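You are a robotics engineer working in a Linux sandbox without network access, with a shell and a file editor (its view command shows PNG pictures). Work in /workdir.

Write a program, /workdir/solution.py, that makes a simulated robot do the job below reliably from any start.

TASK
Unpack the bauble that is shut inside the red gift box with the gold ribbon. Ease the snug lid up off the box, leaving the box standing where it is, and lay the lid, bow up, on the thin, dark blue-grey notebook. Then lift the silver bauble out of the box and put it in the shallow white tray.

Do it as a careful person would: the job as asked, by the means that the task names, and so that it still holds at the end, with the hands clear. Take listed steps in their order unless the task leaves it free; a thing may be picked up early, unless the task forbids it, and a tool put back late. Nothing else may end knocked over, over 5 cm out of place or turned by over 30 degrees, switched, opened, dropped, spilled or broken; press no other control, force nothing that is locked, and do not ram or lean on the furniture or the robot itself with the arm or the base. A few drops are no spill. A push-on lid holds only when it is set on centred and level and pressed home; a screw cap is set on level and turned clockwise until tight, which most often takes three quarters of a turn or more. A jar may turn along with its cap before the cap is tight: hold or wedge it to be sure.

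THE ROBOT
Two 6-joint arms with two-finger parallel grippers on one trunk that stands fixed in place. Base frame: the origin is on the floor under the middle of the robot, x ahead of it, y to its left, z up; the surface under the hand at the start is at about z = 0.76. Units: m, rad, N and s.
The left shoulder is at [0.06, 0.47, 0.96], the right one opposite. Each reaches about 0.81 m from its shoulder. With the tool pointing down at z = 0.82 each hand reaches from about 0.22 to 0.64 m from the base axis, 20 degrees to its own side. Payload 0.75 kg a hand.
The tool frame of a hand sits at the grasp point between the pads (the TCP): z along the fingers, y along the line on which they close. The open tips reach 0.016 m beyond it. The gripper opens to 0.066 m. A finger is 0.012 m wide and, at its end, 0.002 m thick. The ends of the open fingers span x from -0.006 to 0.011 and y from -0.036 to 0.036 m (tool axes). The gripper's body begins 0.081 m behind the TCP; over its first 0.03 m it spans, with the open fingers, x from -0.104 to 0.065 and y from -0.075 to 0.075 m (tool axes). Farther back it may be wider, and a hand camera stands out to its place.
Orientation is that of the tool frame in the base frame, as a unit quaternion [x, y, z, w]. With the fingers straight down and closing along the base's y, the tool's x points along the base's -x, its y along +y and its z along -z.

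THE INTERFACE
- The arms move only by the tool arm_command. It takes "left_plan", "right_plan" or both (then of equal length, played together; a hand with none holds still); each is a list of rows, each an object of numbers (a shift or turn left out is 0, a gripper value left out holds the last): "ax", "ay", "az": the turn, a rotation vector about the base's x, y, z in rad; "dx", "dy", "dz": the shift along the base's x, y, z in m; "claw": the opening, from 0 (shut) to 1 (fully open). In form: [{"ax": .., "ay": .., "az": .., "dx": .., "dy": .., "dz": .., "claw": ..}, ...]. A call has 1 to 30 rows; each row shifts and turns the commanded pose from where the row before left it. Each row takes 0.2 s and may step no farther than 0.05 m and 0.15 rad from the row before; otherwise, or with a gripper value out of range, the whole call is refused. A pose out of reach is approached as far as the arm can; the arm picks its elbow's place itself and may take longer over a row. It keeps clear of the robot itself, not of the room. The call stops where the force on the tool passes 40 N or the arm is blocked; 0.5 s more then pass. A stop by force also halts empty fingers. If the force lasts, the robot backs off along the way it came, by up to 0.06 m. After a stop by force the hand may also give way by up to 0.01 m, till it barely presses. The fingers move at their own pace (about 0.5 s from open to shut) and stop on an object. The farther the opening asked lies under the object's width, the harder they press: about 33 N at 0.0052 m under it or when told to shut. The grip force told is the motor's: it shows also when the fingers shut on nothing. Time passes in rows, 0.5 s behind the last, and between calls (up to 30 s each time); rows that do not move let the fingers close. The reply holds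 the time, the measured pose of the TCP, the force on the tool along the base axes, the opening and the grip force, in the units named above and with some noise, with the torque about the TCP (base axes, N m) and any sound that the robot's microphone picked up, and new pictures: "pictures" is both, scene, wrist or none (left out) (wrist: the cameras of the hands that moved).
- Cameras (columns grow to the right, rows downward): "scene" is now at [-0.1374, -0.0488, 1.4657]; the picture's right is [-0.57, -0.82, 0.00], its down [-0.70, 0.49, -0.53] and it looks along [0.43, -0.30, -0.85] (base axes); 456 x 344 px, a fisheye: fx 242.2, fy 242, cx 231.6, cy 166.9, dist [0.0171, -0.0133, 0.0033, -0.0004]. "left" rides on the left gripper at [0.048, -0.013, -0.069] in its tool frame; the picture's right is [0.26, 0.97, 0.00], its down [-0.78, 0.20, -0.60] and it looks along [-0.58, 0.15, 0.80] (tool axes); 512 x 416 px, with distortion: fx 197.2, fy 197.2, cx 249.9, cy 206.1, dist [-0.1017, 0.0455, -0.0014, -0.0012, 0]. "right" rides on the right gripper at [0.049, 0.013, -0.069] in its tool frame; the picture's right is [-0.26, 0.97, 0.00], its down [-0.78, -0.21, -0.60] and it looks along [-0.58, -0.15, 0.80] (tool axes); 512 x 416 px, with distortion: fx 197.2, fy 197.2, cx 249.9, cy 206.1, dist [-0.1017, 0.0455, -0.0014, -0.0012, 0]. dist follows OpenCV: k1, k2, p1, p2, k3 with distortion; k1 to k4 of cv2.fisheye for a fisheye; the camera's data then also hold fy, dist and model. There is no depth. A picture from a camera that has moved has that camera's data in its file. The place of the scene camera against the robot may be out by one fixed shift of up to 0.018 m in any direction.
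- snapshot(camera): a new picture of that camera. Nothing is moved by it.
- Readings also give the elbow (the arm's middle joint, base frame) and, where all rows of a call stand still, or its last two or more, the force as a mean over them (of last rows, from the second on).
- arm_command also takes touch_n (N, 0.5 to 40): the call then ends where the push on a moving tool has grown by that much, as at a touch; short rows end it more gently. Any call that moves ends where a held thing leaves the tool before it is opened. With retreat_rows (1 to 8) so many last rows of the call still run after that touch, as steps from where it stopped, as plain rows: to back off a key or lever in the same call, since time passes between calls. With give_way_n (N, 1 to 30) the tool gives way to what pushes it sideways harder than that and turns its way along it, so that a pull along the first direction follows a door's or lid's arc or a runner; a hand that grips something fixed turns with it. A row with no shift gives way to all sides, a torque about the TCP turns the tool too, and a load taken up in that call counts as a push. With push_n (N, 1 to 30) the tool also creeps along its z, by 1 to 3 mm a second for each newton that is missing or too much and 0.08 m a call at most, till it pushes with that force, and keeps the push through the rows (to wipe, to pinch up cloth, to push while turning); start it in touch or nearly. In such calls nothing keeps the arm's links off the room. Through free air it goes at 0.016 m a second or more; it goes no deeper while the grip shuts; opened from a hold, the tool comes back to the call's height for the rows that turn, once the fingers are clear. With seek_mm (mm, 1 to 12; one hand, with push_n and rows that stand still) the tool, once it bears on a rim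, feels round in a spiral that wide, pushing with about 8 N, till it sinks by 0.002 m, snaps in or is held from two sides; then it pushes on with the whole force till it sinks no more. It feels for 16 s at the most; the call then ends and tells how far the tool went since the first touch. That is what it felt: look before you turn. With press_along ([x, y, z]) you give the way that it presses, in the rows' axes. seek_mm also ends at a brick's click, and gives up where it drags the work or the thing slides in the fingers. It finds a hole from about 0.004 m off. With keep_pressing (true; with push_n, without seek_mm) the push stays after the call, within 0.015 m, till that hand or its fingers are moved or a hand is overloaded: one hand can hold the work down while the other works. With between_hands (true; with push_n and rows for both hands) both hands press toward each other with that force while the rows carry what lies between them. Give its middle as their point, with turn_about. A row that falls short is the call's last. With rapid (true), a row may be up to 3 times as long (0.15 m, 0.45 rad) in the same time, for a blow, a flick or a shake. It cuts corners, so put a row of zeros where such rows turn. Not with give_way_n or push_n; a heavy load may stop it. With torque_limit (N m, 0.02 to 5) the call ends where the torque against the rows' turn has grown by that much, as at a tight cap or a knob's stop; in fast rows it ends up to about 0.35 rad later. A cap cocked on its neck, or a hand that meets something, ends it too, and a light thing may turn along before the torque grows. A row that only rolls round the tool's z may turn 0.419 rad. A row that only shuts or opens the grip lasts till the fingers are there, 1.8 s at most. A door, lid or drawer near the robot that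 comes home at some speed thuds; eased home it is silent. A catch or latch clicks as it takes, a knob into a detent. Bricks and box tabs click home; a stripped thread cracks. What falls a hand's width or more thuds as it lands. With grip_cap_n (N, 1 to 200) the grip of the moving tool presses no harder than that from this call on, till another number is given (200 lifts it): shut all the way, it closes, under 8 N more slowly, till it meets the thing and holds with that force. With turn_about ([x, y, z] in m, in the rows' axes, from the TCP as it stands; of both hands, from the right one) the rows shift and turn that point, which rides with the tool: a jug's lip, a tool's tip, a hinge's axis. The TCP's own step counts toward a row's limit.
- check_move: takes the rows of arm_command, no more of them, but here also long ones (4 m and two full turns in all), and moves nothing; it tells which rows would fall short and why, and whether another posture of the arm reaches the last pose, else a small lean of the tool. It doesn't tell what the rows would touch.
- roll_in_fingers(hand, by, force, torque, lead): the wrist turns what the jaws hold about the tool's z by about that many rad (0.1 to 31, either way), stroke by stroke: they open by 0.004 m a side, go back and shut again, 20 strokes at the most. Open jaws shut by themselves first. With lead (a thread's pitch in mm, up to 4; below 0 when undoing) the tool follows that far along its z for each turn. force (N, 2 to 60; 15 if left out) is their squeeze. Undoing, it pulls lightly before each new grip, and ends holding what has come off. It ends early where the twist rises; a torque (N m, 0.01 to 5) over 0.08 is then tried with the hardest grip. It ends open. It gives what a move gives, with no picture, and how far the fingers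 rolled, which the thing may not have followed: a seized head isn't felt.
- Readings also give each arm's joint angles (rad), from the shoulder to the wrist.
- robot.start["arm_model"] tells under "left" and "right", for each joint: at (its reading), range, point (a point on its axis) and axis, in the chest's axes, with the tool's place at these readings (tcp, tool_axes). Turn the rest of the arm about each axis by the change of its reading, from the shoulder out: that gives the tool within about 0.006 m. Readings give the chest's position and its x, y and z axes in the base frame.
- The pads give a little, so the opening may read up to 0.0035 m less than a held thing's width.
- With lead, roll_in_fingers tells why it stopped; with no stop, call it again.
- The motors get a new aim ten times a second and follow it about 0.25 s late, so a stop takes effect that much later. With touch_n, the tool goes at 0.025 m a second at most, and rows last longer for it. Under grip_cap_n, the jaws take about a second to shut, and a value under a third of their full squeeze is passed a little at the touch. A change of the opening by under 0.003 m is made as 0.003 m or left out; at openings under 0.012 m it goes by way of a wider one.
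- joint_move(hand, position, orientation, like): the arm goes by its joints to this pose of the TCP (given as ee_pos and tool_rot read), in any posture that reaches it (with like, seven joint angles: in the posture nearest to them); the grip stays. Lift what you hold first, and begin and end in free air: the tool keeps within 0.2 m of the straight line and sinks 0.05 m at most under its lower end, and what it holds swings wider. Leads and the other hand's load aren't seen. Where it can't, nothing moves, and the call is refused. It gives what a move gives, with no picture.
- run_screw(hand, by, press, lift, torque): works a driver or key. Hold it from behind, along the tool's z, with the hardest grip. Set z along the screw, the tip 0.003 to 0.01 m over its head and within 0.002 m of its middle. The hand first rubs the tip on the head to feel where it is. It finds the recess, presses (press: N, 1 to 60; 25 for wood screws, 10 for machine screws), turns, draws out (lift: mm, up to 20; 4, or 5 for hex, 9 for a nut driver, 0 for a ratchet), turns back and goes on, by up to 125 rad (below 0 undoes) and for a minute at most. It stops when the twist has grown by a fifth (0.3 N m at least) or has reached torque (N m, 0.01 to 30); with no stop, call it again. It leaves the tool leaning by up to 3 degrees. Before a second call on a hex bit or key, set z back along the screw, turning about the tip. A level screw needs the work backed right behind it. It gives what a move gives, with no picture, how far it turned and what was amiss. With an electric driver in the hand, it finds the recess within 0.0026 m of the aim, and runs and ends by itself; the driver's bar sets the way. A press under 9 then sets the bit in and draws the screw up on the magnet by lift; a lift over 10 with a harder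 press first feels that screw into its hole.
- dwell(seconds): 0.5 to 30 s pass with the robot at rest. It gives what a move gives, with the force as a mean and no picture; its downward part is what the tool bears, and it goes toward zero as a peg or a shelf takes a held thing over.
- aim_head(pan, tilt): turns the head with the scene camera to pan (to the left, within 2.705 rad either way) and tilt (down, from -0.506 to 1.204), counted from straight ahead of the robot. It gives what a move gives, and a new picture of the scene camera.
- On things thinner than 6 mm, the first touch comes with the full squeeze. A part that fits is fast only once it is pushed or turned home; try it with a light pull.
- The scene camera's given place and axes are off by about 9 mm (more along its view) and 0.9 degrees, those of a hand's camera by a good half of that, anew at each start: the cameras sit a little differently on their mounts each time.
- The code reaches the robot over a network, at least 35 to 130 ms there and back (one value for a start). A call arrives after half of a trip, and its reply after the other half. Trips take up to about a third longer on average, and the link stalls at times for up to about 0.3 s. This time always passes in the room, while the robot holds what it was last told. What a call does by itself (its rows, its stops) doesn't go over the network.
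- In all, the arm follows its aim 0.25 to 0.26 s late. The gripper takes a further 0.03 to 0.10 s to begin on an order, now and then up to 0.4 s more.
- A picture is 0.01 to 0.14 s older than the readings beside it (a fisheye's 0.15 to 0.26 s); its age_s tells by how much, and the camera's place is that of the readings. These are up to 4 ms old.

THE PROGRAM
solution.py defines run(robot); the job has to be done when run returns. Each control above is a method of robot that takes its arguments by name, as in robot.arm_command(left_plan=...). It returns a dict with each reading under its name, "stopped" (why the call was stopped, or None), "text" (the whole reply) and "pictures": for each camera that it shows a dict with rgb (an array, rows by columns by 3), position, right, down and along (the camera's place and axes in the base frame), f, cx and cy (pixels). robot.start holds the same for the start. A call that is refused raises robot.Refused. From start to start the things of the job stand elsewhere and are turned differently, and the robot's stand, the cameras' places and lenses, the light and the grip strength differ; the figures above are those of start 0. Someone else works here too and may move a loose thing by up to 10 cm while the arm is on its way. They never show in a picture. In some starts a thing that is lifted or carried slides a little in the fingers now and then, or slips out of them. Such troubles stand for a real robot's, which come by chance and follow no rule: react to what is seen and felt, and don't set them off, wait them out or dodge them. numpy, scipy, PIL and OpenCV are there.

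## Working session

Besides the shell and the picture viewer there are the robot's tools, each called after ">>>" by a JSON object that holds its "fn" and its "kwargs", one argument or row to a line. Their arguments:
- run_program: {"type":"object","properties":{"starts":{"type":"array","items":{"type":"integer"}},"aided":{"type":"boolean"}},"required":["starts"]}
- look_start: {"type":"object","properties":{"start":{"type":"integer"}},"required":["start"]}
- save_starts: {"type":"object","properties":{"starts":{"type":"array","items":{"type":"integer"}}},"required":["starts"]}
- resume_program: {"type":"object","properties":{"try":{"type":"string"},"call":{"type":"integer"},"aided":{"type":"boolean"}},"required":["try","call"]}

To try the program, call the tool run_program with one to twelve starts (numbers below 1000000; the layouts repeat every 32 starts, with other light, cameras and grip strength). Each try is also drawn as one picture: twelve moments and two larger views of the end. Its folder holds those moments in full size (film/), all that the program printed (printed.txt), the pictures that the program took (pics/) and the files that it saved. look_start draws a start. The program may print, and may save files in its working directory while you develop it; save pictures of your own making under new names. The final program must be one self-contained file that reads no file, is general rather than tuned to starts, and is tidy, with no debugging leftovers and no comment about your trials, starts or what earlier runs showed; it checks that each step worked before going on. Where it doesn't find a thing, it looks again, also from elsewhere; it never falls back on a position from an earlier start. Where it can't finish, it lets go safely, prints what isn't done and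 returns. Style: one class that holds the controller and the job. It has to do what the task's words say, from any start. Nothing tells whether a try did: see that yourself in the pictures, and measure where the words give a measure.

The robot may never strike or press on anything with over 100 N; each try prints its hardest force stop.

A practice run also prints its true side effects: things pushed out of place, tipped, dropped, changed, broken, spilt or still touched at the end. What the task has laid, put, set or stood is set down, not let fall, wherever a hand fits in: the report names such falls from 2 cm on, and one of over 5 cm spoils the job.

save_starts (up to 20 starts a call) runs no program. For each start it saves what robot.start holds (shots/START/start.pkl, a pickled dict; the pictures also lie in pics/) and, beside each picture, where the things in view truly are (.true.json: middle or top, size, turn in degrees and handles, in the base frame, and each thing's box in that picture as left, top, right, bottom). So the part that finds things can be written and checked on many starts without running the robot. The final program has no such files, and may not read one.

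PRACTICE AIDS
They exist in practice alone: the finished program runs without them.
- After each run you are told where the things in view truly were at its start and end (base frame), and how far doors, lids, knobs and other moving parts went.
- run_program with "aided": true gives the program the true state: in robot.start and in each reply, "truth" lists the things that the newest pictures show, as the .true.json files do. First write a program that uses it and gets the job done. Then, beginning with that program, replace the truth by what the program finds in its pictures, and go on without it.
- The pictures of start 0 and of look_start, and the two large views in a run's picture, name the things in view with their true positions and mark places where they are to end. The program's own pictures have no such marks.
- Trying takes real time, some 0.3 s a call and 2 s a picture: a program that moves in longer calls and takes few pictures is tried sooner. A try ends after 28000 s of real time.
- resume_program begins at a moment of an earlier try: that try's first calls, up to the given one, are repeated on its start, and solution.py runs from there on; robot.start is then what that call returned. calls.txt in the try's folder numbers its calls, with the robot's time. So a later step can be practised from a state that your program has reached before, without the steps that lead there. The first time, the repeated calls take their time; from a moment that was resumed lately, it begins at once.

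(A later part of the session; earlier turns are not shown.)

```bash
cd /workdir && cat hook.py && wc main.py dev.py && cat dev.py
```

```text
def _hook(U, P):
    rng = np.random.default_rng(int(abs(P.start['left_ee_pos'][0]) * 1e4 + np.asarray(P.start['pictures']['scene']['rgb']).sum()) % 2**31)
    todo = set(_FAULTS); mv = U.move
    def move(hand, goal, stride):
        way = U.difference(goal, U.tool(hand))
        if hand in todo and U.holds(hand) and np.linalg.norm(way[:2]) > 0.08:
            todo.discard(hand); f = rng.uniform(*_RANGE)
            n = 1 + int(U.extent(way * f, stride, 0.1)); U.command(hand, [way * f / n] * n)
            U.command(hand, np.zeros((3, 6)), opening=1.0 if hand == 'right' else 0.45); U.command(hand, np.zeros((2, 6)), opening=0.0)
            print(f'slip {hand} f={f:.2f} call {len(P.log)}'); return False
        return mv(hand, goal, stride)
    U.move = move
    def shove(thing):
        a, r = rng.uniform(0, 6.28), rng.uniform(0.03, 0.1)
        U.places[thing] = U.frame((r * np.cos(a), r * np.sin(a), 0)) @ U.places[thing] @ U.frame(turn=(0, 0, rng.uniform(-.3, .3)))
        todo.discard(thing); print(f'shove {thing} {r*np.cos(a):.3f} {r*np.sin(a):.3f} call {len(P.log)}')
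    fd = U.find
    def find(thing):
        r = fd(thing)
        if thing in todo and thing in ('lid', 'box'): shove(thing)
        return r
    U.find = find
    cr = U.carry; cnt = {'left': 0, 'right': 0}; when = {'left': rng.integers(1, 4), 'right': rng.integers(2, 5)}
    def carry(hand, goal, stride=0.02):
        cnt[hand] += 1; thing = 'notebook' if hand == 'left' else 'tray'
        if thing in todo and cnt[hand] == when[hand]:
            old = U.places[thing]; shove(thing)
            if cnt[hand] > (1 if hand == 'left' else 2): goal = U.frame((U.places[thing] - old)[:3, 3]) @ goal
        return cr(hand, goal, stride)
    U.carry = carry
  934  5460 47497 main.py
   33   202  1707 dev.py
  967  5662 49204 total


import pickle as _pk, functools as _ft
class _Proxy:
    def __init__(s, r): s._r = r; s.start = r.start; s.Refused = r.Refused; s.log = [('start', None, r.start)]; s.notes = []
    def __getattr__(s, n):
        def f(**k):
            o = getattr(s._r, n)(**k); s.log.append((n, k, o)); return o
        return f
def _short(v):
    if isinstance(v, np.ndarray) and v.shape == (4, 4):
        return f"<{' '.join(f'{a*1000:.0f}' for a in v[:3,3])} h{np.degrees(Unpacker.heading(v)):.0f} t{np.degrees(np.arccos(min(1,abs(v[2,2])))):.1f}>"
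    if isinstance(v, np.ndarray): return str(np.round(v, 3).tolist())
    if isinstance(v, (float, np.floating)): return f'{v:.3f}'
    if isinstance(v, (tuple, list)): return '(' + ','.join(_short(a) for a in v) + ')'
    if isinstance(v, dict) or hasattr(v, '__next__'): return '.'
    return str(v)
def run(robot):
    P = _Proxy(robot); U = Unpacker(P)
    def wrap(n):
        g = getattr(U, n)
        def f(*a, **k):
            r = g(*a, **k); P.notes.append((len(P.log) - 1, n, [x for x in a if isinstance(x, str)], _short(r))); return r
        setattr(U, n, f)
    for n in _WATCH:
        if hasattr(U, n): wrap(n)
    if '_hook' in globals(): _hook(U, P)
    try: U.unpack()
    finally:
        for n, k, o in P.log:
            for p in (o.get('pictures') or {}).values(): p['rgb'] = np.asarray(p['rgb'])
        _pk.dump(P.log, open('log.pkl', 'wb')); _pk.dump(P.notes, open('notes.pkl', 'wb'))
_WATCH = 'calibrate find scan has_moved sight fit_lid fit_box fit_bauble box_range choose set_down take_lid ease_lid_off lay_lid lid_is_on_notebook bauble_in_box changed_spot bauble_near spot_bauble carry take_bauble put_bauble bauble_is_in_tray'.split()
```

```bash
cd /workdir && sed -n 1,420p main.py
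```

```text
"""Unpack the bauble: the box's lid goes onto the notebook, then the bauble into the tray."""
from contextlib import suppress
from operator import itemgetter

import cv2
import numpy as np
from scipy.spatial.transform import Rotation


class Unpacker:
    """Controller and job. Poses are 4 x 4 matrices; a thing's origin lies under its middle.

    The head camera finds the things. The hand cameras, calibrated on the fingers that they
    see, steer the grasps. The left hand moves the lid and the right hand the bauble.
    """

    SIDES = {'left': 1, 'right': -1}
    JOINTS = [0, 1, 3, 4, 5, 6]
    FULL_OPENING = 0.066

    TABLE = 0.76
    BOX_HEIGHT = 0.097
    BOX_INSIDE = 0.0635
    LID_SEAT = 0.071
    LID_HALF = 0.0695
    LID_HEIGHT = 0.028
    NOTEBOOK_HEIGHT = 0.012
    FLOOR_HEIGHT = 0.004
    RADIUS = 0.0293
    KNOT = np.array([0.0, 0.0, 0.042])

    HEAD_POSE = (0.0, 0.75)
    OTHER_HEAD_POSES = [(0.3, 0.6), (-0.3, 0.6), (0.0, 1.0)]
    WORK_MIDDLE, WORK_SPAN = (0.43, 0.0), (0.23, 0.66)
    FAIR_MATCH = 0.52
    FAIR_OUTLINE = 0.28
    ATTEMPTS = 5

    # Outline of one open finger, and the camera that sees it, in the right hand's tool frame.
    FINGER = np.array([[0.0184, 0.0513, -0.0253], [0.0094, 0.033, 0.018],
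                       [-0.0007, 0.033, 0.018], [-0.0155, 0.0368, -0.0253]])
    CAMERA = np.array([0.0478, 0.0127, -0.068])
    # The gripper body's corners on the side that comes down when the hand tilts.
    BODY = np.array([[-0.104, -0.075, -0.081], [-0.104, 0.075, -0.081]])

    # What things look like: blocks (half length, half width, foot, top), painted one over the other
    # and cut off at the table, each with the weights that it gives to a picture's colour layers.
    PATTERNS = {
        'lid': [((0.088, 0.088, -0.1, 0.029), {'red': -1.5}),
                ((0.0655, 0.0655, -0.1, 0.0), {'red': 1}),
                ((0.0695, 0.0695, 0.0, 0.029), {'red': 1}),
                ((0.0695, 0.009, 0.029, 0.029), {'red': -3}),
                ((0.008, 0.045, 0.035, 0.05), {'red': -3})],
        'box': [((0.083, 0.083, 0.0, 0.097), {'red': -0.5, 'plain': -1}),
                ((0.0655, 0.0655, 0.0, 0.097), {'red': 1}),
                ((0.0635, 0.0635, 0.097, 0.097), {'red': -0.5, 'plain': 0.5})],
        'notebook': [((0.13, 0.099, 0.0, 0.012), {'dark': -1.5}),
                     ((0.105, 0.074, 0.0, 0.012), {'dark': 1})],
        'tray': [((0.135, 0.09, 0.0, 0.02), {'pale': -1.5, 'line': -0.5}),
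                 ((0.114, 0.069, 0.0, 0.02), {'line': 2}),
                 ((0.107, 0.062, 0.01, 0.01), {'pale': 1, 'line': -0.3})],
        'bauble': [((0.042, 0.042, 0.01, 0.05), {'new': -0.5}),
                   ((0.021, 0.021, 0.02, 0.04), {'new': 1})],
    }

    def __init__(self, robot):
        self.robot = robot
        self.state = robot.start
        self.lean = {hand: np.eye(3) for hand in self.SIDES}
        self.mount = {}
        self.scene_shift = np.zeros(3)
        self.table_edge = 0.0
        self.lid_stride = 0.0014
        self.places = {}
        self.taken_at = {}

    # Geometry

    @staticmethod
    def frame(position=(0, 0, 0), turn=(0, 0, 0)):
        pose = np.eye(4)
        pose[:3, :3] = cv2.Rodrigues(np.asarray(turn, float))[0]
        pose[:3, 3] = position
        return pose

    @staticmethod
    def apply(pose, points):
        return np.asarray(points, float) @ pose[:3, :3].T + pose[:3, 3]

    @staticmethod
    def difference(goal, pose):
        """Shift and rotation vector that take the pose to the goal."""
        turn = Rotation.from_matrix(goal[:3, :3] @ pose[:3, :3].T).as_rotvec()
        return np.r_[goal[:3, 3] - pose[:3, 3], turn]

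    @staticmethod
    def extent(way, shift, turn):
        """Size of a difference, counted in such shifts or such turns, whichever gives more."""
        return max(np.linalg.norm(way[:3]) / shift, np.linalg.norm(way[3:]) / turn)

    @staticmethod
    def heading(pose):
        return np.arctan2(-pose[0, 1], pose[1, 1])

    @staticmethod
    def block(length, width, foot, top):
        return np.array([[x, y, z] for x in (-length, length) for y in (-width, width)
                         for z in (foot, top)])

    def turned(self, pose, turn, pivot):
        return self.frame(pivot, turn) @ self.frame(-np.asarray(pivot)) @ pose

    def downward(self, position, yaw, tilt=0.0):
        """Tool pose with the fingers down; a tilt leans the hand so that its camera comes on top."""
        return self.frame(position, (0, 0, yaw)) @ self.frame(turn=(0, np.pi + tilt, 0))

    def tool(self, hand):
        """The tool's pose as read, corrected by the lean that the hand's camera has shown."""
        pose = self.frame(self.state[hand + '_ee_pos'])
        pose[:3, :3] = self.lean[hand] @ Rotation.from_quat(self.state[hand + '_tool_rot']).as_matrix()
        return pose

    # Pictures

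    @staticmethod
    def camera_pose(picture):
        pose = np.eye(4)
        pose[:3] = np.c_[picture['right'], picture['down'], picture['along'], picture['position']]
        pose[:3, :3] = Rotation.from_matrix(pose[:3, :3]).as_matrix()
        return pose

    @staticmethod
    def project(view, points):
        local = (np.asarray(points, float) - view['pose'][:3, 3]) @ view['pose'][:3, :3]
        depth = np.maximum(local[..., 2], 1e-3)
        x, y = local[..., 0] / depth, local[..., 1] / depth
        r2, k = x * x + y * y, view['dist']
        if view['model'] == 'fisheye':
            r = np.sqrt(r2) + 1e-9
            a = np.arctan(r)
            gain = a * (1 + a**2 * (k[0] + a**2 * (k[1] + a**2 * (k[2] + a**2 * k[3])))) / r
            u, v = x * gain, y * gain
        else:
            gain = 1 + r2 * (k[0] + r2 * (k[1] + r2 * k[4]))
            u = x * gain + 2 * k[2] * x * y + k[3] * (r2 + 2 * x * x)
            v = y * gain + k[2] * (r2 + 2 * y * y) + 2 * k[3] * x * y
        pixels = np.stack([view['f'] * u + view['cx'], view['fy'] * v + view['cy']], -1)
        return np.clip(pixels, -5000, 5000)

    @staticmethod
    def sample(image, pixels, border=cv2.BORDER_CONSTANT):
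        grid = pixels.reshape(-1, pixels.shape[-2], 2).astype(np.float32)
        values = cv2.remap(image, grid, None, cv2.INTER_LINEAR, borderMode=border)
        return values.reshape(pixels.shape[:-1] + image.shape[2:])

    def plane(self, middle, span, cell, height):
        """Grid of points on a level plane; rows run along y and columns along x."""
        x, y = (middle[i] + cell * np.arange(-round(span[i] / cell), round(span[i] / cell) + 1)
                for i in (0, 1))
        return np.stack(np.broadcast_arrays(x[None], y[:, None], height), -1)

    def look(self, camera):
        return self.view(camera, self.robot.snapshot(camera=camera)['pictures'][camera])

    def view(self, camera, picture):
        """The picture with its camera's pose and its colour layers (-1 to 1, 0 where hidden)."""
        view = dict(picture, rgb=cv2.GaussianBlur(picture['rgb'].astype(np.float32), (0, 0), 0.7))
        if camera == 'scene':
            view['pose'] = self.frame(self.scene_shift) @ self.camera_pose(picture)
            view['seen'] = self.clear_of_arms(view)
        else:
            view['pose'] = self.tool(camera) @ self.mount[camera]
            view['seen'] = self.clear_of_fingers(view, camera)
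        r, g, b = cv2.split(view['rgb'])
        total, value, cyan = r + g + b + 30, view['rgb'].max(2), (g - r) / (g + r + 20)
        spots = self.project(view, self.plane((0.42, 0), (0.14, 0.5), 0.01, self.TABLE))
        tint, light, seen = (self.sample(image, spots) for image in (cyan, value, view['seen']))
        table = (seen > 0.9) & (tint >= np.percentile(tint, 75) / 2)
        tint, light = (np.median(tint[table]), np.median(light[table])) if table.any() else (0.1, 180)
        red = ((r - 2 * g + b) / total - 0.09) / 0.04
        dark = (0.62 - value / light) / 0.1
        plain = np.minimum((0.45 - cyan / max(tint, 0.03)) / 0.25, -red)
        line = cv2.morphologyEx(b, cv2.MORPH_BLACKHAT, np.ones((5, 5), np.uint8)) / 4 - 1
        layers = {'red': red, 'line': line, 'plain': plain,
                  'dark': np.minimum(dark, -red), 'pale': np.minimum(plain, -dark)}
        view.update({name: np.clip(layer, -1, 1).astype(np.float32) for name, layer in layers.items()})
        return view

    def clear_of_arms(self, view):
        seen = np.ones(view['rgb'].shape[:2], np.float32)
        for hand, side in self.SIDES.items():
            tool, elbow = self.tool(hand), self.state[hand + '_elbow']
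            tips, body, wrist = self.apply(tool, [[0, 0, -0.005], [-0.02, 0, -0.105], [0, 0, -0.2]])
            shoulder = self.shoulder(hand)
            jaws = self.state[hand + '_gripper_width'] / 2 + 0.018
            for a, b, thin, thick in ((tips, body, jaws, 0.095), (body, wrist, 0.09, 0.05),
                                      (wrist, elbow, 0.05, 0.06), (elbow, shoulder, 0.07, 0.07)):
                centres = np.linspace(a, b, 10)
                radii = np.linspace(thin, thick, 10) / np.linalg.norm(centres - view['pose'][:3, 3], axis=1)
                for pixel, radius in zip(self.project(view, centres), radii * view['f']):
                    cv2.circle(seen, np.int32(pixel), int(radius), 0.0, -1)
        return seen

    def clear_of_fingers(self, view, hand):
        seen = np.ones(view['rgb'].shape[:2], np.float32)
        for finger in self.fingers(hand):
            a, b, c, d = self.project(view, self.apply(self.tool(hand), finger))
            wedge = np.int32([b + 6 * (a - b), b, c, c + 6 * (d - c)])
            cv2.fillPoly(seen, [wedge], 0.0)
        return cv2.erode(seen, np.ones((7, 7), np.uint8))

    def hide(self, view, pose, size):
        """Marks what lies behind this block as not seen."""
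        pixels = self.project(view, self.apply(pose, self.block(*size)))
        cv2.fillConvexPoly(view['seen'], cv2.convexHull(np.int32(pixels)), 0.0)

    def fingers(self, hand):
        closed = (self.FULL_OPENING - self.state[hand + '_gripper_width']) / 2
        return [(self.FINGER - [0, closed, 0]) * [1, side, 1] for side in (1, -1)]

    def shoulder(self, hand):
        return np.add(self.robot.start['arm_model'][hand]['point'][1], self.state['chest position'])

    # Finding things

    def match(self, view, thing, stance, span, cell, turns):
        """Best pose of the thing's pattern, shifted and turned from the stance, and its score (0 to 1).

        What should show and what should not are scored apart, over the parts that are seen.
        """
        parts, eye, middle = self.PATTERNS[thing], view['pose'][:3, 3], stance[:3, 3]
        height = middle[2] + parts[0][0][3]
        reach = round(0.19 / cell)
        grid = self.plane(middle, np.add(span, reach * cell), cell, height)
        pixels = self.project(view, grid)
        names = sorted({name for _, weights in parts for name in weights})
        seen = self.sample(view['seen'], pixels)
        if thing in ('notebook', 'tray'):
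            seen[grid[..., 0] < self.table_edge + self.scene_shift[0] + 0.01] = 0
        maps = np.dstack([self.sample(view[name], pixels) * seen for name in names])
        best = (None, -np.inf)
        for turn in turns:
            pose = stance @ self.frame(turn=(0, 0, np.radians(turn)))
            kernel = np.zeros((2 * reach + 1, 2 * reach + 1, len(names)), np.float32)
            for size, weights in parts:
                rays = np.maximum(self.apply(pose, self.block(*size)), (-np.inf, -np.inf, self.TABLE)) - eye
                spots = (eye + rays * (height - eye[2]) / rays[:, 2:] - middle)[:, :2] / cell + reach
                cv2.fillConvexPoly(kernel, cv2.convexHull(np.int32(np.round(spots * 16))),
                                   [float(weights.get(name, 0)) for name in names], shift=4)
            scores = 1
            for half in (np.maximum(kernel, 0), np.minimum(kernel, 0)):
                weight = np.abs(half).sum(2)
                judged = 0.85 * cv2.matchTemplate(seen, weight, cv2.TM_CCORR) + 0.15 * weight.sum()
                agreement = cv2.matchTemplate(maps, half, cv2.TM_CCORR) / judged
                scores = scores * np.sqrt(np.maximum(agreement, 0))
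            _, score, _, (column, row) = cv2.minMaxLoc(scores)
            if score > best[1]:
                pose[:2, 3] = grid[row + reach, column + reach, :2]
                best = (pose, score)
        return best

    def scan(self, view, thing, stance, span):
        """Coarse search at every turn, then a fine one around the best place."""
        rough, _ = self.match(view, thing, stance, span, 0.005, np.arange(-90, 90, 7.5))
        return self.match(view, thing, rough, (0.025, 0.025), 0.0025, range(-8, 9, 2))

    def trace(self, view, pose, chains):
        """Points along chains of corners, with their pixels and the outward directions there."""
        points, ahead, inner = [], [], []
        for chain in chains:
            for a, b in zip(chain, chain[1:]):
                shares = np.linspace(0.1, 0.9, 2 + int(np.linalg.norm(b - a) / 0.007))[:, None]
                points.extend(a + (b - a) * shares)
                ahead.extend(a + (b - a) * (shares + 0.01))
                inner.extend([chain.mean(0)] * len(shares))
        pixels, ahead, inner = (self.project(view, self.apply(pose, p)) for p in (points, ahead, inner))
        normals = (ahead - pixels)[:, ::-1] * [1, -1]
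        normals /= np.linalg.norm(normals, axis=1, keepdims=True) + 1e-9
        normals *= np.sign(((pixels - inner) * normals).sum(1, keepdims=True))
        return np.array(points), pixels, normals

    def fit(self, view, image, contrast, chains, pose, pivot, slack, reaches):
        """Lays the chains on edges where the image rises outward by the contrast or more.

        The pose may turn about the pivot by about the slack. Returns it with the share of
        the outline that lies on an edge.
        """
        def placed(x):
            return self.frame(x[:3]) @ self.turned(pose, x[3:], pivot)

        x, prior = np.zeros(6), np.diag(0.4 / np.r_[[0.02] * 3, [slack] * 3])
        for reach in reaches:
            points, pixels, normals = self.trace(view, placed(x), chains)
            steps = np.arange(-reach - 1, reach + 1.01, 0.25)
            lines = pixels[:, None] + normals[:, None] * steps[:, None]
            profiles = self.sample(image, lines, cv2.BORDER_REPLICATE)
            rises = (profiles[:, 8:] - profiles[:, :-8]) * self.sample(view['seen'], lines[:, 4:-4])
            targets = pixels + normals * steps[4:-4][rises.argmax(1), None]
            found = rises.max(1) > contrast

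            def misses(x):
                return ((self.project(view, self.apply(placed(x), points)) - targets) * normals).sum(1)

            for _ in range(4):
                miss = misses(x)
                slopes = np.array([(misses(x + 1e-5 * e) - miss) / 1e-5 for e in np.eye(6)]).T
                weights = found / np.sqrt(1 + (miss / (0.2 * reach))**2)
                x = x - np.linalg.lstsq(np.vstack([slopes * weights[:, None], prior]),
                                        np.r_[miss * weights, prior @ x], rcond=None)[0]
        return placed(x), np.mean(found & (np.abs(misses(x)) < 1.5))

    def calibrate(self, hand, picture):
        """Finds the camera's true place on the hand from the outline of the open fingers."""
        mount = np.linalg.inv(self.tool(hand)) @ self.camera_pose(picture)
        mount[:3, 3] = self.CAMERA * [1, -self.SIDES[hand], 1]
        image = cv2.GaussianBlur(np.sqrt(picture['rgb'].max(2).astype(np.float32)), (0, 0), 0.7)
        view = dict(picture, pose=mount, seen=np.ones_like(image))
        fingers = self.fingers(hand)
        points, _, normals = self.trace(view, np.eye(4), fingers)
        shifts = np.mgrid[-8:9, -8:9, -8:9].reshape(3, -1).T * 0.002
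        pixels = self.project(view, points + shifts[:, None])
        steps = self.sample(image, pixels + 3 * normals) - self.sample(image, pixels - 3 * normals)
        rough = self.frame(shifts[np.minimum(steps, 4).mean(1).argmax()])
        pose, support = self.fit(view, image, 1.2, fingers, rough, mount[:3, 3], 0.008, (8, 5, 3, 3))
        self.mount[hand] = np.linalg.inv(pose) @ mount
        return support

    def fit_lid(self, view, lid):
        corners = self.block(self.LID_HALF, self.LID_HALF, 0, self.LID_HEIGHT)
        local = self.apply(np.linalg.inv(view['pose']) @ lid, corners)
        order = cv2.convexHull(np.float32(local[:, :2] / local[:, 2:]), returnPoints=False).ravel()
        outline = corners[np.r_[order, order[0]]]
        image = view['rgb'][..., 1] - view['rgb'][..., 0]
        return self.fit(view, image, 10, [outline], lid, lid[:3, 3], 0.1, (18, 12, 8, 5, 3, 3))

    def fit_ribbon(self, view, lid):
        """The lid's pose, turned so that its ribbon runs along x; None if no ribbon shows."""
        ribbon = [(side * x, 0, self.LID_HEIGHT) for side in (-1, 1) for x in np.linspace(0.03, 0.062, 9)]
        poses = [lid @ self.frame(turn=(0, 0, turn)) for turn in (0, np.pi / 2)]
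        pixels = self.project(view, [self.apply(pose, ribbon) for pose in poses])
        shares = (self.sample(view['red'], pixels) < 0).mean(1) + (0.1, 0)
        return poses[shares.argmax()] if shares.max() > 0.5 else None

    def fit_box(self, view, box):
        half = self.BOX_INSIDE
        rim = self.block(half, half, 0, self.BOX_HEIGHT)[[1, 3, 7, 5, 1]]
        image = view['rgb'][..., 0] - view['rgb'][..., 1]
        pivot = self.apply(box, [0, 0, self.BOX_HEIGHT])
        return self.fit(view, image, 3, [rim], box, pivot, 0.1, (14, 10, 6, 4, 3, 3))

    def fit_bauble(self, view, centre, span):
        """The sphere near this centre whose outline runs best along edges, and its score."""
        shade = np.log(view['rgb'] + 15)
        slopes = np.stack([cv2.Sobel(shade, cv2.CV_32F, i, 1 - i) / 8 for i in (1, 0)], -1)
        slopes = (slopes * view['seen'][..., None, None]).reshape(*shade.shape[:2], 6)
        eye, angles = view['pose'][:3, 3], np.linspace(0, 2 * np.pi, 72, endpoint=False)
        for reach, cell, lift in ((span, 0.0015, 0.005), (0.002, 0.0005, 0.002), (0.001, 0.0003, 0.001)):
            rays = self.plane(centre, (reach, reach), cell, centre[2]).reshape(-1, 3) - eye
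            distance = np.linalg.norm(centre - eye)
            rays = np.concatenate([rays * (1 + i * lift / distance) for i in (-1, 0, 1)])
            distance = np.linalg.norm(rays, axis=1, keepdims=True)
            u = np.cross(rays, view['pose'][:3, 1])
            u /= np.linalg.norm(u, axis=1, keepdims=True)
            v = np.cross(rays / distance, u)
            ring = u[:, None] * np.cos(angles)[:, None] + v[:, None] * np.sin(angles)[:, None]
            spread = self.RADIUS / np.sqrt(1 - (self.RADIUS / distance[:, None])**2)
            pixels = self.project(view, eye + rays[:, None] + ring * spread)
            normals = np.float32(pixels - pixels.mean(1, keepdims=True))
            normals /= np.linalg.norm(normals, axis=2, keepdims=True)
            across, along = 0, 0
            for colour in range(3):
                slope = self.sample(np.ascontiguousarray(slopes[..., 2 * colour:2 * colour + 2]), pixels)
                across = across + np.abs((slope * normals).sum(2))
                along = along + np.abs(slope[..., 0] * normals[..., 1] - slope[..., 1] * normals[..., 0])
            scores = ((across - along) / (across + along + 0.04)).mean(1)
            centre = eye + rays[scores.argmax()]
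        return centre, scores.max()

    def find_table_edge(self, view):
        """The x from which on the table's colour prevails; the dark floor lies before it."""
        grid = self.plane((0.24, 0), (0.16, 0.45), 0.004, self.TABLE)
        other = self.sample(np.maximum(view['plain'], view['dark']) * view['seen'], self.project(view, grid))
        return np.median(grid[0, np.cumsum(other - 0.5, 1).argmax(1), 0])

    def stances(self, thing):
        """Heights and tilts in which the thing may stand; a lid that was lifted may lean on the box."""
        if thing != 'lid':
            return [(0, (0, 0, 0))]
        if 'left' not in self.taken_at:
            return [(self.LID_SEAT, (0, 0, 0))]
        level = [(height, (0, 0, 0)) for height in (self.NOTEBOOK_HEIGHT / 2, self.LID_SEAT, self.BOX_HEIGHT)]
        return level + [(0.05, (0.8 * np.cos(a), 0.8 * np.sin(a), 0)) for a in np.arange(12) * np.pi / 6]

    def search(self, view, thing, middle, span):
        return max((self.scan(view, thing, self.frame((*middle[:2], self.TABLE + height), tilt), span)
                    for height, tilt in self.stances(thing)), key=itemgetter(1))

    def aim_head(self, pan, tilt):
        self.state = self.robot.aim_head(pan=pan, tilt=tilt)

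    def lookouts(self):
        """Views of the table: by the head as it stands, by the head turned, then by each free hand."""
        yield self.look('scene')
        for pose in self.OTHER_HEAD_POSES:
            self.aim_head(*pose)
            view = self.look('scene')
            self.aim_head(*self.HEAD_POSE)
            yield view
        for hand, side in self.SIDES.items():
            if not self.holds(hand):
                self.swing(hand, self.downward((0.36, 0.12 * side, 1.06), side * np.pi / 2, 0.35))
                view = self.look(hand)
                self.park(hand)
                yield view

    def find(self, thing, enough=0.6):
        """Looks from place after place till a match is that good, else settles for the best fair one."""
        best = (None, self.FAIR_MATCH)
        for view in self.lookouts():
            best = max(best, self.search(view, thing, self.WORK_MIDDLE, self.WORK_SPAN), key=itemgetter(1))
```

```bash
cd /workdir && sed -n 420,940p main.py
```

```text
            best = max(best, self.search(view, thing, self.WORK_MIDDLE, self.WORK_SPAN), key=itemgetter(1))
            if best[1] > enough:
                break
        if best[0] is None:
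            raise RuntimeError(f'the {thing} was not found')
        self.places[thing] = best[0]

    def has_moved(self, view, thing):
        """Tells whether a thing, which may be partly hidden, is now clearly somewhere else."""
        old = self.places[thing]
        _, stay = self.match(view, thing, old, (0.005, 0.005), 0.0025, [0])
        pose, score = self.scan(view, thing, old, (0.12, 0.12))
        moved = score > max(stay + 0.15, self.FAIR_MATCH) and np.linalg.norm((pose - old)[:2, 3]) > 0.012
        if moved:
            self.places[thing] = pose
        return moved

    def sight(self, hand, thing, pose, span=0.0):
        """Measures the lid or box by a hand camera. Its seeming tilt shows the hand's own lean."""
        view = self.look(hand)
        if span:
            pose, score = self.search(view, thing, pose[:3, 3], (span, span))
            if score < 0.3:
                return None
        pose, support = (self.fit_lid if thing == 'lid' else self.fit_box)(view, pose)
        if span and thing == 'lid':
            pose = self.fit_ribbon(view, pose)
        if pose is None or support < (0.62 if span else 0.5):
            return None
        tilt = np.cross(pose[:3, 2], (0, 0, 1))
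        lean = self.frame(turn=tilt)[:3, :3] @ self.lean[hand]
        if Rotation.from_matrix(lean).magnitude() < 0.15:
            self.lean[hand] = lean
            pose = self.turned(pose, tilt, self.state[hand + '_ee_pos'])
        return pose

    def align_scene(self, thing, measured):
        """Shifts the head camera, and all that it found, to agree with a hand camera."""
        x, y, z = (measured - self.places[thing])[:3, 3]
        shift = np.array([x, y, 0])
        if abs(z) < 0.02 and np.linalg.norm(self.scene_shift + shift) < 0.055:
            self.scene_shift += shift
            self.places = {name: self.frame(shift) @ pose for name, pose in self.places.items()}

    def box_range(self, view):
        """Level distance from the head camera to the box's nearest foot; it grows if the box rises."""
        grid = self.plane(self.places['lid'][:2, 3], (0.13, 0.13), 0.002, self.TABLE)
        red = self.sample(view['red'] * view['seen'], self.project(view, grid)) > 0
        ranges = np.linalg.norm(grid[red][:, :2] - view['pose'][:2, 3], axis=1)
        return np.percentile(ranges, 2) if ranges.size else np.nan

    # Arms

    def forward(self, hand, joints):
        """Tool pose and Jacobian at these joint angles."""
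        model, chest = self.robot.start['arm_model'][hand], self.state['chest position']
        pose, axes, points = np.eye(4), [], []
        for angle, i in zip(joints, self.JOINTS):
            point, axis = np.add(model['point'][i], chest), np.array(model['axis'][i])
            axes.append(pose[:3, :3] @ axis)
            points.append(self.apply(pose, point))
            pose = pose @ self.turned(np.eye(4), axis * (angle - model['at'][i]), point)
        tool = self.frame(np.add(model['tcp'], chest))
        tool[:3, :3] = np.transpose(model['tool_axes'])
        pose = pose @ tool
        return pose, np.hstack([np.cross(axes, pose[:3, 3] - points), axes]).T

    def inverse(self, hand, pose, joints=None):
        """Joint angles that reach the pose with room to spare, or None."""
        model = self.robot.start['arm_model'][hand]
        if joints is None:
            x, y, _ = pose[:3, 3] - self.shoulder(hand)
            azimuth, sense = np.arctan2(y, x), model['axis'][0][2]
            roll = (azimuth - self.heading(pose) + np.pi) % (2 * np.pi) - np.pi
            joints = np.array([sense * azimuth, 0.3, 1.2, 0, 1.5, sense * roll])
        scale = np.repeat([1, 0.2], 3)
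        for _ in range(25):
            reached, slopes = self.forward(hand, joints)
            miss, slopes = self.difference(pose, reached) * scale, slopes * scale[:, None]
            if np.linalg.norm(miss) < 3e-4:
                low, high = np.array(model['range'])[self.JOINTS].T
                low[[2, 4]] = 0.33, 0.2
                return joints if np.all((joints > low + 0.08) & (joints < high - 0.06)) else None
            step = slopes.T @ np.linalg.solve(slopes @ slopes.T + 1e-4 * np.eye(6), miss)
            joints = joints + step * min(1, 0.4 / np.abs(step).max())
        return None

    def strain(self, hand, route):
        """Cost of a route for a stretched elbow and the wrist's roll; infinite if it is not passable."""
        joints = self.inverse(hand, route[0])
        lowest = min(self.apply(pose, self.BODY)[:, 2].min() for pose in route)
        if joints is None or lowest < self.TABLE + 0.025:
            return np.inf
        elbow, roll = joints[2], joints[5] - self.state[hand + '_joint angles'][6]
        for a, b in zip(route, route[1:]):
            for step in np.outer((0.25, 0.5, 0.75, 1), self.difference(b, a)):
                joints = self.inverse(hand, self.frame(step[:3]) @ self.turned(a, step[3:], a[:3, 3]), joints)
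                if joints is None:
                    return np.inf
                elbow = min(elbow, joints[2])
        return (max(0, 1 - elbow) / 0.5)**2 + (roll / 4)**2

    def choose(self, hand, routes, aim):
        """Of (cost, route) pairs, the route whose cost and strain add up to the least."""
        best, least = None, np.inf
        for cost, route in routes:
            if cost < least:
                cost += self.strain(hand, route)
            if cost < least:
                best, least = route, cost
        if best is None:
            raise RuntimeError(f'the {hand} hand cannot reach the {aim}')
        return best

    def command(self, hand, steps, opening=None, **options):
        """Plays rows of shifts and turns; tells whether they ran to their end."""
        rows = [dict(zip(('dx', 'dy', 'dz', 'ax', 'ay', 'az'), map(float, step))) for step in steps]
        if opening is not None:
            rows[0]['claw'] = opening
        for first in range(0, len(rows), 30):
            self.state = self.robot.arm_command(**{hand + '_plan': rows[first:first + 30]}, **options)
            if self.state['stopped']:
                return False
        return True

    def move(self, hand, goal, stride):
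        """Straight move by what is missing to the goal, so that the arm's lag is made up for."""
        way = self.difference(goal, self.tool(hand))
        count = 1 + int(self.extent(way, stride, 0.1))
        return self.command(hand, [way / count] * count)

    def rise(self, hand, height, stride=0.01):
        goal = self.frame((0, 0, height)) @ self.tool(hand)
        return any(self.move(hand, goal, stride) for _ in range(3))

    def carry(self, hand, goal, stride=0.02):
        """Moves what the hand holds, more slowly after a stop; tells whether it is still held."""
        for share in (1, 0.5, 0.25):
            if self.move(hand, goal, stride * share):
                return self.holds(hand)
            self.command(hand, np.zeros((3, 6)))
            if not self.holds(hand):
                return False
        raise RuntimeError(f'the {hand} arm is blocked')

    def swing(self, hand, goal):
        """Moves the empty hand through free air with all joints turning evenly."""
        end = self.inverse(hand, goal)
        if end is None:
            raise RuntimeError(f'a pose is out of reach for the {hand} hand')
        for pace in (1, 0.6, 0.4):
            start = np.array(self.state[hand + '_joint angles'])[self.JOINTS]
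            last, steps = self.forward(hand, start)[0], []
            for i, joints in enumerate(np.linspace(start, end, 201)):
                pose = self.forward(hand, joints)[0]
                step = self.difference(pose, last)
                if i == 200 or self.extent(step, 0.028, 0.11) > pace:
                    last = pose
                    steps.append(step)
            self.command(hand, steps)
            if self.extent(self.difference(goal, self.tool(hand)), 0.045, 0.3) < 1:
                return
        raise RuntimeError(f'the {hand} arm is blocked')

    def park(self, hand):
        """Takes the empty hand up and out to its side, clear of the head camera's view."""
        if self.state[hand + '_ee_pos'][2] < 0.92:
            self.rise(hand, 0.96 - self.state[hand + '_ee_pos'][2])
        side = self.SIDES[hand]
        self.lean[hand] = np.eye(3)
        home = self.downward((0.33, 0.44 * side, 1.06), 1.2 * side)
        if self.extent(self.difference(home, self.tool(hand)), 0.045, 0.3) > 1:
            self.swing(hand, home)
        self.open(hand, self.FULL_OPENING)

    def open(self, hand, width):
        for _ in range(3):
            if self.state[hand + '_gripper_width'] > width - 0.0025:
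                return
            self.command(hand, np.zeros((2, 6)), opening=width / self.FULL_OPENING)

    def grip(self, hand, force):
        self.command(hand, np.zeros((6, 6)), opening=0.0, grip_cap_n=force)
        self.taken_at[hand] = self.tool(hand)
        return self.holds(hand)

    def holds(self, hand):
        narrow, wide = (0.008, 0.024) if hand == 'left' else (0.052, 0.063)
        return narrow < self.state[hand + '_gripper_width'] < wide and self.state[hand + '_grasp_force'] > 3

    def set_down(self, hand):
        """Lowers what the hand holds till it rests, eases off and opens; False if it was lost."""
        force, lag = self.state[hand + '_contact_force'][2], 0.0
        for _ in range(30):
            height = self.state[hand + '_ee_pos'][2]
            self.command(hand, [(0, 0, -0.001, 0, 0, 0)] * 2)
            lag = max(0.0, 0.8 * lag + 0.002 - (height - self.state[hand + '_ee_pos'][2]))
            push = self.state[hand + '_contact_force'][2] - force
            if not self.holds(hand):
                return False
            if lag > 0.004 or push > 6 or (push > 3.5 and lag > 0.0015):
                break
        else:
            raise RuntimeError(f'nothing was felt under what the {hand} hand holds')
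        self.command(hand, [(0, 0, lag + 0.005, 0, 0, 0)])
        self.open(hand, min(self.state[hand + '_gripper_width'] + 0.022, self.FULL_OPENING))
        self.rise(hand, 0.06, 0.005)
        return True

    # The lid

    def knot_routes(self, lid):
        """Poses to look at the lid, to pinch its knot across the bow and to hold it lifted."""
        for tilt in range(-10, 56, 5):
            for yaw in (np.pi / 2, -np.pi / 2):
                grasp = lid @ self.downward(self.KNOT, yaw, np.radians(tilt)) @ self.frame((0, 0, -0.009))
                hover = self.frame(0.07 * lid[:3, 2]) @ grasp @ self.frame((0, 0, -0.03))
                hover[2, 3] = max(hover[2, 3], 0.95)
                yield ((tilt - 30) / 20)**2, [hover, grasp, self.frame((0, 0, 0.05)) @ grasp]

    def take_lid(self):
        """Pinches the lid's knot. Returns the lid's pose, or None if that did not work."""
        lid = self.places['lid']
        hover, _, _ = self.choose('left', self.knot_routes(lid), 'lid')
        self.swing('left', hover)
        if self.has_moved(self.look('scene'), 'lid'):
            return None
        lid = self.sight('left', 'lid', lid, span=0.08)
        if lid is None:
            return None
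        if 'left' not in self.taken_at:
            self.align_scene('lid', lid)
        _, grasp, _ = self.choose('left', self.knot_routes(lid), 'lid')
        grasp = np.linalg.inv(lid) @ grasp
        for height in (0.045, 0.018, 0.005, 0, 0, 0, 0):
            if not self.move('left', lid @ self.frame((0, 0, height)) @ grasp, 0.008):
                return None
            lid = self.sight('left', 'lid', lid)
            if lid is None:
                return None
            miss = self.difference(grasp, np.linalg.inv(lid) @ self.tool('left'))
            if np.linalg.norm(miss[:2]) < 0.003 and miss[2] > -0.0012:
                break
        return lid if self.grip('left', 200) else None

    def ease_lid_off(self, lid):
        """Draws the lid up slowly, so that the box stays; tells whether the lid is free and held."""
        start, foot = self.tool('left'), self.box_range(self.look('scene'))
        on_box = lid[2, 3] > self.TABLE + self.LID_SEAT / 2 and lid[2, 2] > 0.9
        clear = 0.043 if on_box else 0.02
        for _ in range(round(0.014 / self.lid_stride)):
            way = self.difference(start, self.tool('left'))
            if -way[2] > clear or not self.holds('left'):
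                break
            self.command('left', [np.r_[way[:2] / 20, self.lid_stride, 0, 0, 0]] * 10)
        if on_box and self.holds('left') and self.box_range(self.look('scene')) > foot + 0.015:
            self.lid_stride /= 2
            if self.carry('left', self.frame((0, 0, 0.008)) @ start, 0.004):
                self.set_down('left')
        return self.holds('left')

    def held_lid(self, grip):
        """The tool's pose in the frame of the lid that it holds, measured anew."""
        tool = self.tool('left')
        lid, support = self.fit_lid(self.look('left'), tool @ np.linalg.inv(grip))
        return np.linalg.inv(lid) @ tool if support > 0.4 else grip

    def laying_routes(self, grip):
        """Ways over the box's rim to the notebook, square with it where possible."""
        tool, book = self.tool('left'), self.places['notebook']
        lid = tool @ np.linalg.inv(grip)
        square = (self.heading(book) - self.heading(lid) + np.pi / 4) % (np.pi / 2) - np.pi / 4
        turns = [(0, square + i * np.pi / 2) for i in (0, -1, 1)] + [(1.5, i * 0.4) for i in range(-2, 3)]
        high = self.TABLE + self.BOX_HEIGHT + 0.02
        for cost, turn in turns:
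            yaw = (0, 0, self.heading(lid) + turn)
            yield cost + (turn / 2)**2, [self.frame((0, 0, max(0, high - lid[2, 3]))) @ tool] + [
                self.frame((*book[:2, 3], height), yaw) @ grip
                for height in (high, self.TABLE + 0.05, self.TABLE + self.NOTEBOOK_HEIGHT + 0.011)]

    def lay_lid(self, grip):
        """Carries the lid to the notebook and sets it down; False if it was lost on the way."""
        for _ in range(self.ATTEMPTS):
            grip = self.held_lid(grip)
            route = self.choose('left', self.laying_routes(grip), 'notebook')
            for pose in route[:-1]:
                if not self.carry('left', pose):
                    return False
                view = self.look('scene')
                self.hide(view, self.tool('left') @ np.linalg.inv(grip), (0.08, 0.08, -0.005, 0.035))
                if self.has_moved(view, 'notebook'):
                    break
            else:
                last = route[-1] @ np.linalg.inv(grip) @ self.held_lid(grip)
                return self.carry('left', last, 0.006) and self.set_down('left')
        raise RuntimeError('the notebook does not stay in its place')

    def lid_is_on_notebook(self):
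        view = self.look('scene')
        cover = self.places['notebook'] @ self.frame((0, 0, self.NOTEBOOK_HEIGHT))
        lid, score = self.scan(view, 'lid', cover, (0.1, 0.1))
        self.hide(view, lid, (0.075, 0.075, 0, 0.035))
        self.has_moved(view, 'notebook')
        x, y, _ = self.apply(np.linalg.inv(self.places['notebook']), lid[:3, 3])
        return score > self.FAIR_MATCH and abs(x) < 0.05 and abs(y) < 0.03

    def move_lid(self):
        self.find('notebook')
        for attempt in range(self.ATTEMPTS):
            self.find('lid', 0.7 if attempt else 0.6)
            lid = self.take_lid()
            laid = False
            if lid is not None:
                grip = np.linalg.inv(lid) @ self.tool('left')
                laid = self.ease_lid_off(lid) and self.lay_lid(grip)
            self.open('left', 0.036)
            self.park('left')
            if laid and self.lid_is_on_notebook():
                return
        raise RuntimeError('the lid could not be moved')

    # The bauble

    def bauble_routes(self, centre, headings):
        """Poses to look at the bauble from, to wait over it and to grip it, for (cost, yaw) pairs."""
        for tilt in range(12, 41, 4):
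            for cost, yaw in headings:
                grasp = self.downward(centre, yaw, np.radians(tilt)) @ self.frame((0, 0, -0.007))
                over = self.frame((0, 0, 0.06)) @ grasp @ self.frame((0, 0, -0.055))
                hover = self.downward(centre + (0, 0, 0.12), yaw, np.radians(tilt + 8))
                yield cost + ((tilt - 10) / 16)**2, [hover @ self.frame((0, 0, -0.06)), over, grasp]

    def bauble_route(self, centre, headings):
        return self.choose('right', self.bauble_routes(centre, headings), 'bauble')

    def wall_headings(self, box, offset):
        """Headings square with the box, which cost the more the nearer the fingers come to its walls."""
        yaws = self.heading(box) + np.pi / 2 * np.arange(4)
        across = np.abs(offset[1] * np.cos(yaws) - offset[0] * np.sin(yaws))
        along = offset[0] * np.cos(yaws) + offset[1] * np.sin(yaws)
        crowding = np.maximum(across - 0.006, 0) + np.maximum(along - 0.012, 0)
        return list(zip((crowding / 0.012)**2, yaws))

    def bauble_in_box(self):
        """Looks into the box from above. Returns the route to the bauble and its centre, or None."""
        offset, height = np.zeros(3), np.array([0, 0, self.FLOOR_HEIGHT + self.RADIUS])
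        for _ in range(self.ATTEMPTS):
            box = self.places['box']
            hover, _, _ = self.bauble_route(box[:3, 3] + height + offset, self.wall_headings(box, offset))
            self.swing('right', hover)
            if self.has_moved(self.look('scene'), 'box'):
                continue
            box = self.sight('right', 'box', box, span=0.06)
            if box is None:
                self.park('right')
                self.find('box')
                continue
            self.align_scene('box', box)
            centre, score = self.fit_bauble(self.look('right'), box[:3, 3] + height, 0.036)
            if score < self.FAIR_OUTLINE:
                return None
            if not offset.any():
                offset[:2] = (centre - box[:3, 3])[:2]
            route = self.bauble_route(centre, self.wall_headings(box, offset))
            if np.linalg.norm(self.difference(route[0], hover)[3:]) < 0.6:
                return route, centre
        raise RuntimeError('the box could not be made out from above')

    def changed_spot(self, before):
        """Where something of the bauble's size has turned up around the way from the box to the tray."""
        view = self.look('scene')
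        change = view['rgb'] * np.median(before['rgb']) / np.median(view['rgb']) - before['rgb']
        view['new'] = np.clip((np.abs(change).max(2) - 14) / 8, -1, 1).astype(np.float32)
        view['seen'] *= before['seen']
        self.hide(view, self.places['box'], (0.07, 0.07, 0, self.BOX_HEIGHT))
        midway = self.frame((self.places['box'] + self.places['tray'])[:3, 3] / 2)
        spot, score = self.match(view, 'bauble', midway, (0.22, 0.32), 0.004, [0])
        return spot if score > 0.4 else None

    def bauble_near(self, spot):
        """Looks for a bauble that got away. Returns the route to it and its centre, or None."""
        if spot is None:
            return None
        centre = spot[:3, 3] + (0, 0, self.RADIUS)
        x, y, _ = centre - self.places['box'][:3, 3]
        turns = np.arange(-60, 61, 30) if np.hypot(x, y) < 0.19 else np.arange(-180, 180, 30)
        hover, _, _ = self.bauble_route(centre, [(0, yaw) for yaw in np.arctan2(y, x) + np.radians(turns)])
        self.swing('right', hover)
        centre, score = self.spot_bauble(self.look('right'), centre)
        return (self.bauble_route(centre, [(0, self.heading(hover))]), centre) if score > 0.35 else None

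    def spot_bauble(self, view, middle):
        """The best sphere within about 0.1 m of the middle, and its score."""
        starts = self.plane(middle, (0.06, 0.06), 0.06, middle[2]).reshape(-1, 3)
        return max((self.fit_bauble(view, start, 0.033) for start in starts), key=itemgetter(1))

    def take_bauble(self, route, centre):
        """Grips the bauble around its middle and lifts it clear of the box's rim."""
        _, over, grasp = route
        up = (over - grasp)[:3, 3]
        for share in (1, 0.55, 0.25, 0.1):
            if not self.move('right', self.frame(share * up) @ grasp, 0.008):
                return False
            seen, score = self.fit_bauble(self.look('right'), centre, 0.014)
            if score < self.FAIR_OUTLINE:
                return False
            grasp, centre = self.frame(seen - centre) @ grasp, seen
        return (self.move('right', grasp, 0.004) and self.grip('right', 14)
                and self.carry('right', self.frame(1.15 * up) @ grasp, 0.008))

    def tray_routes(self):
        """Ways over the box's rim into the tray, to a spot that leaves the hand room beside the box."""
        tool, tray = self.tool('right'), self.places['tray']
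        spots = self.apply(tray, [(0, 0, 0), (0.035, 0, 0), (-0.035, 0, 0)])
        x, y, _ = max(spots, key=lambda spot: min(0.2, np.linalg.norm(spot - self.places['box'][:3, 3])))
        high = self.TABLE + self.BOX_HEIGHT + self.RADIUS + 0.027
        rest = self.TABLE + self.FLOOR_HEIGHT + self.RADIUS + 0.007
        for turn in (0, 0.4, -0.4, 0.8, -0.8, 1.2, -1.2):
            for cost, tilt in ((0, 0.15), (0.25, 0), (0.45, 0.35)):
                yield cost + turn**2, [self.frame((0, 0, max(0, high - tool[2, 3]))) @ tool] + [
                    self.downward((x, y, height), self.heading(tool) + turn, tilt)
                    for height in (high, rest + 0.04, rest + 0.011)]

    def put_bauble(self):
        """Carries the bauble to the tray and sets it down; False if it was lost on the way."""
        for _ in range(self.ATTEMPTS):
            route = self.choose('right', self.tray_routes(), 'tray')
            for pose in route[:-1]:
                if not self.carry('right', pose):
                    return False
                if self.has_moved(self.look('scene'), 'tray'):
                    break
            else:
                return self.carry('right', route[-1], 0.006) and self.set_down('right')
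        raise RuntimeError('the tray does not stay in its place')

    def bauble_is_in_tray(self):
        self.rise('right', 0.07)
        middle = self.apply(self.places['tray'], (0, 0, self.FLOOR_HEIGHT + self.RADIUS))
        centre, score = self.spot_bauble(self.look('right'), middle)
        self.park('right')
        self.has_moved(self.look('scene'), 'tray')
        x, y, _ = self.apply(np.linalg.inv(self.places['tray']), centre)
        return score > self.FAIR_OUTLINE and abs(x) < 0.1 and abs(y) < 0.055

    def locate_bauble(self, before):
        """Looks in the box and, once the bauble has been gripped, also wherever it may have rolled."""
        if 'right' not in self.taken_at:
            return self.bauble_in_box()
        self.find('tray')
        return (self.bauble_near(self.changed_spot(before)) or self.bauble_in_box()
                or self.bauble_near(self.places['tray'])
                or self.bauble_near(self.frame((0.11, 0, 0)) @ self.places['box']))

    def move_bauble(self):
        self.find('tray')
        self.find('box')
        before = self.look('scene')
        for _ in range(self.ATTEMPTS):
            found = self.locate_bauble(before)
            if found and self.take_bauble(*found) and self.put_bauble() and self.bauble_is_in_tray():
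                return
            self.open('right', self.FULL_OPENING)
            self.park('right')
        raise RuntimeError('the bauble could not be moved')

    # The job

    def prepare(self):
        for hand in self.SIDES:
            self.park(hand)
            if self.calibrate(hand, self.robot.snapshot(camera=hand)['pictures'][hand]) < 0.6:
                self.swing(hand, self.downward((0.45, 0.3 * self.SIDES[hand], 1.0), 0, 0))
                self.calibrate(hand, self.robot.snapshot(camera=hand)['pictures'][hand])
                self.park(hand)
        self.aim_head(*self.HEAD_POSE)
        self.table_edge = self.find_table_edge(self.look('scene'))

    def put_back(self, hand):
        """Sets what the hand holds down where it was taken."""
        place, here = self.taken_at[hand], self.tool(hand)
        high = max(0.93, here[2, 3])
        route = [self.frame((0, 0, high - pose[2, 3])) @ pose for pose in (here, place)]
        if all(self.carry(hand, pose, 0.01) for pose in route + [self.frame((0, 0, 0.03)) @ place]):
            self.set_down(hand)

    def let_go(self):
        """Ends with both hands empty and clear of the things, as far as they can still move."""
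        for hand in self.SIDES:
            with suppress(RuntimeError, self.robot.Refused):
                if self.holds(hand):
                    self.put_back(hand)
            with suppress(RuntimeError, self.robot.Refused):
                self.open(hand, self.FULL_OPENING)
                self.park(hand)

    def unpack(self):
        undone = {'lid': 'the lid is not on the notebook', 'bauble': 'the bauble is not in the tray'}
        try:
            self.prepare()
            self.move_lid()
            lid = undone.pop('lid')
            self.move_bauble()
            del undone['bauble']
            if not self.lid_is_on_notebook():
                undone['lid'] = lid
                self.move_lid()
            print('Done: the lid lies on the notebook and the bauble in the tray.')
        except (RuntimeError, self.robot.Refused) as trouble:
            print(f"Not done, as {trouble}: {' and '.join(undone.values())}.")
            self.let_go()


def run(robot):
    Unpacker(robot).unpack()
```

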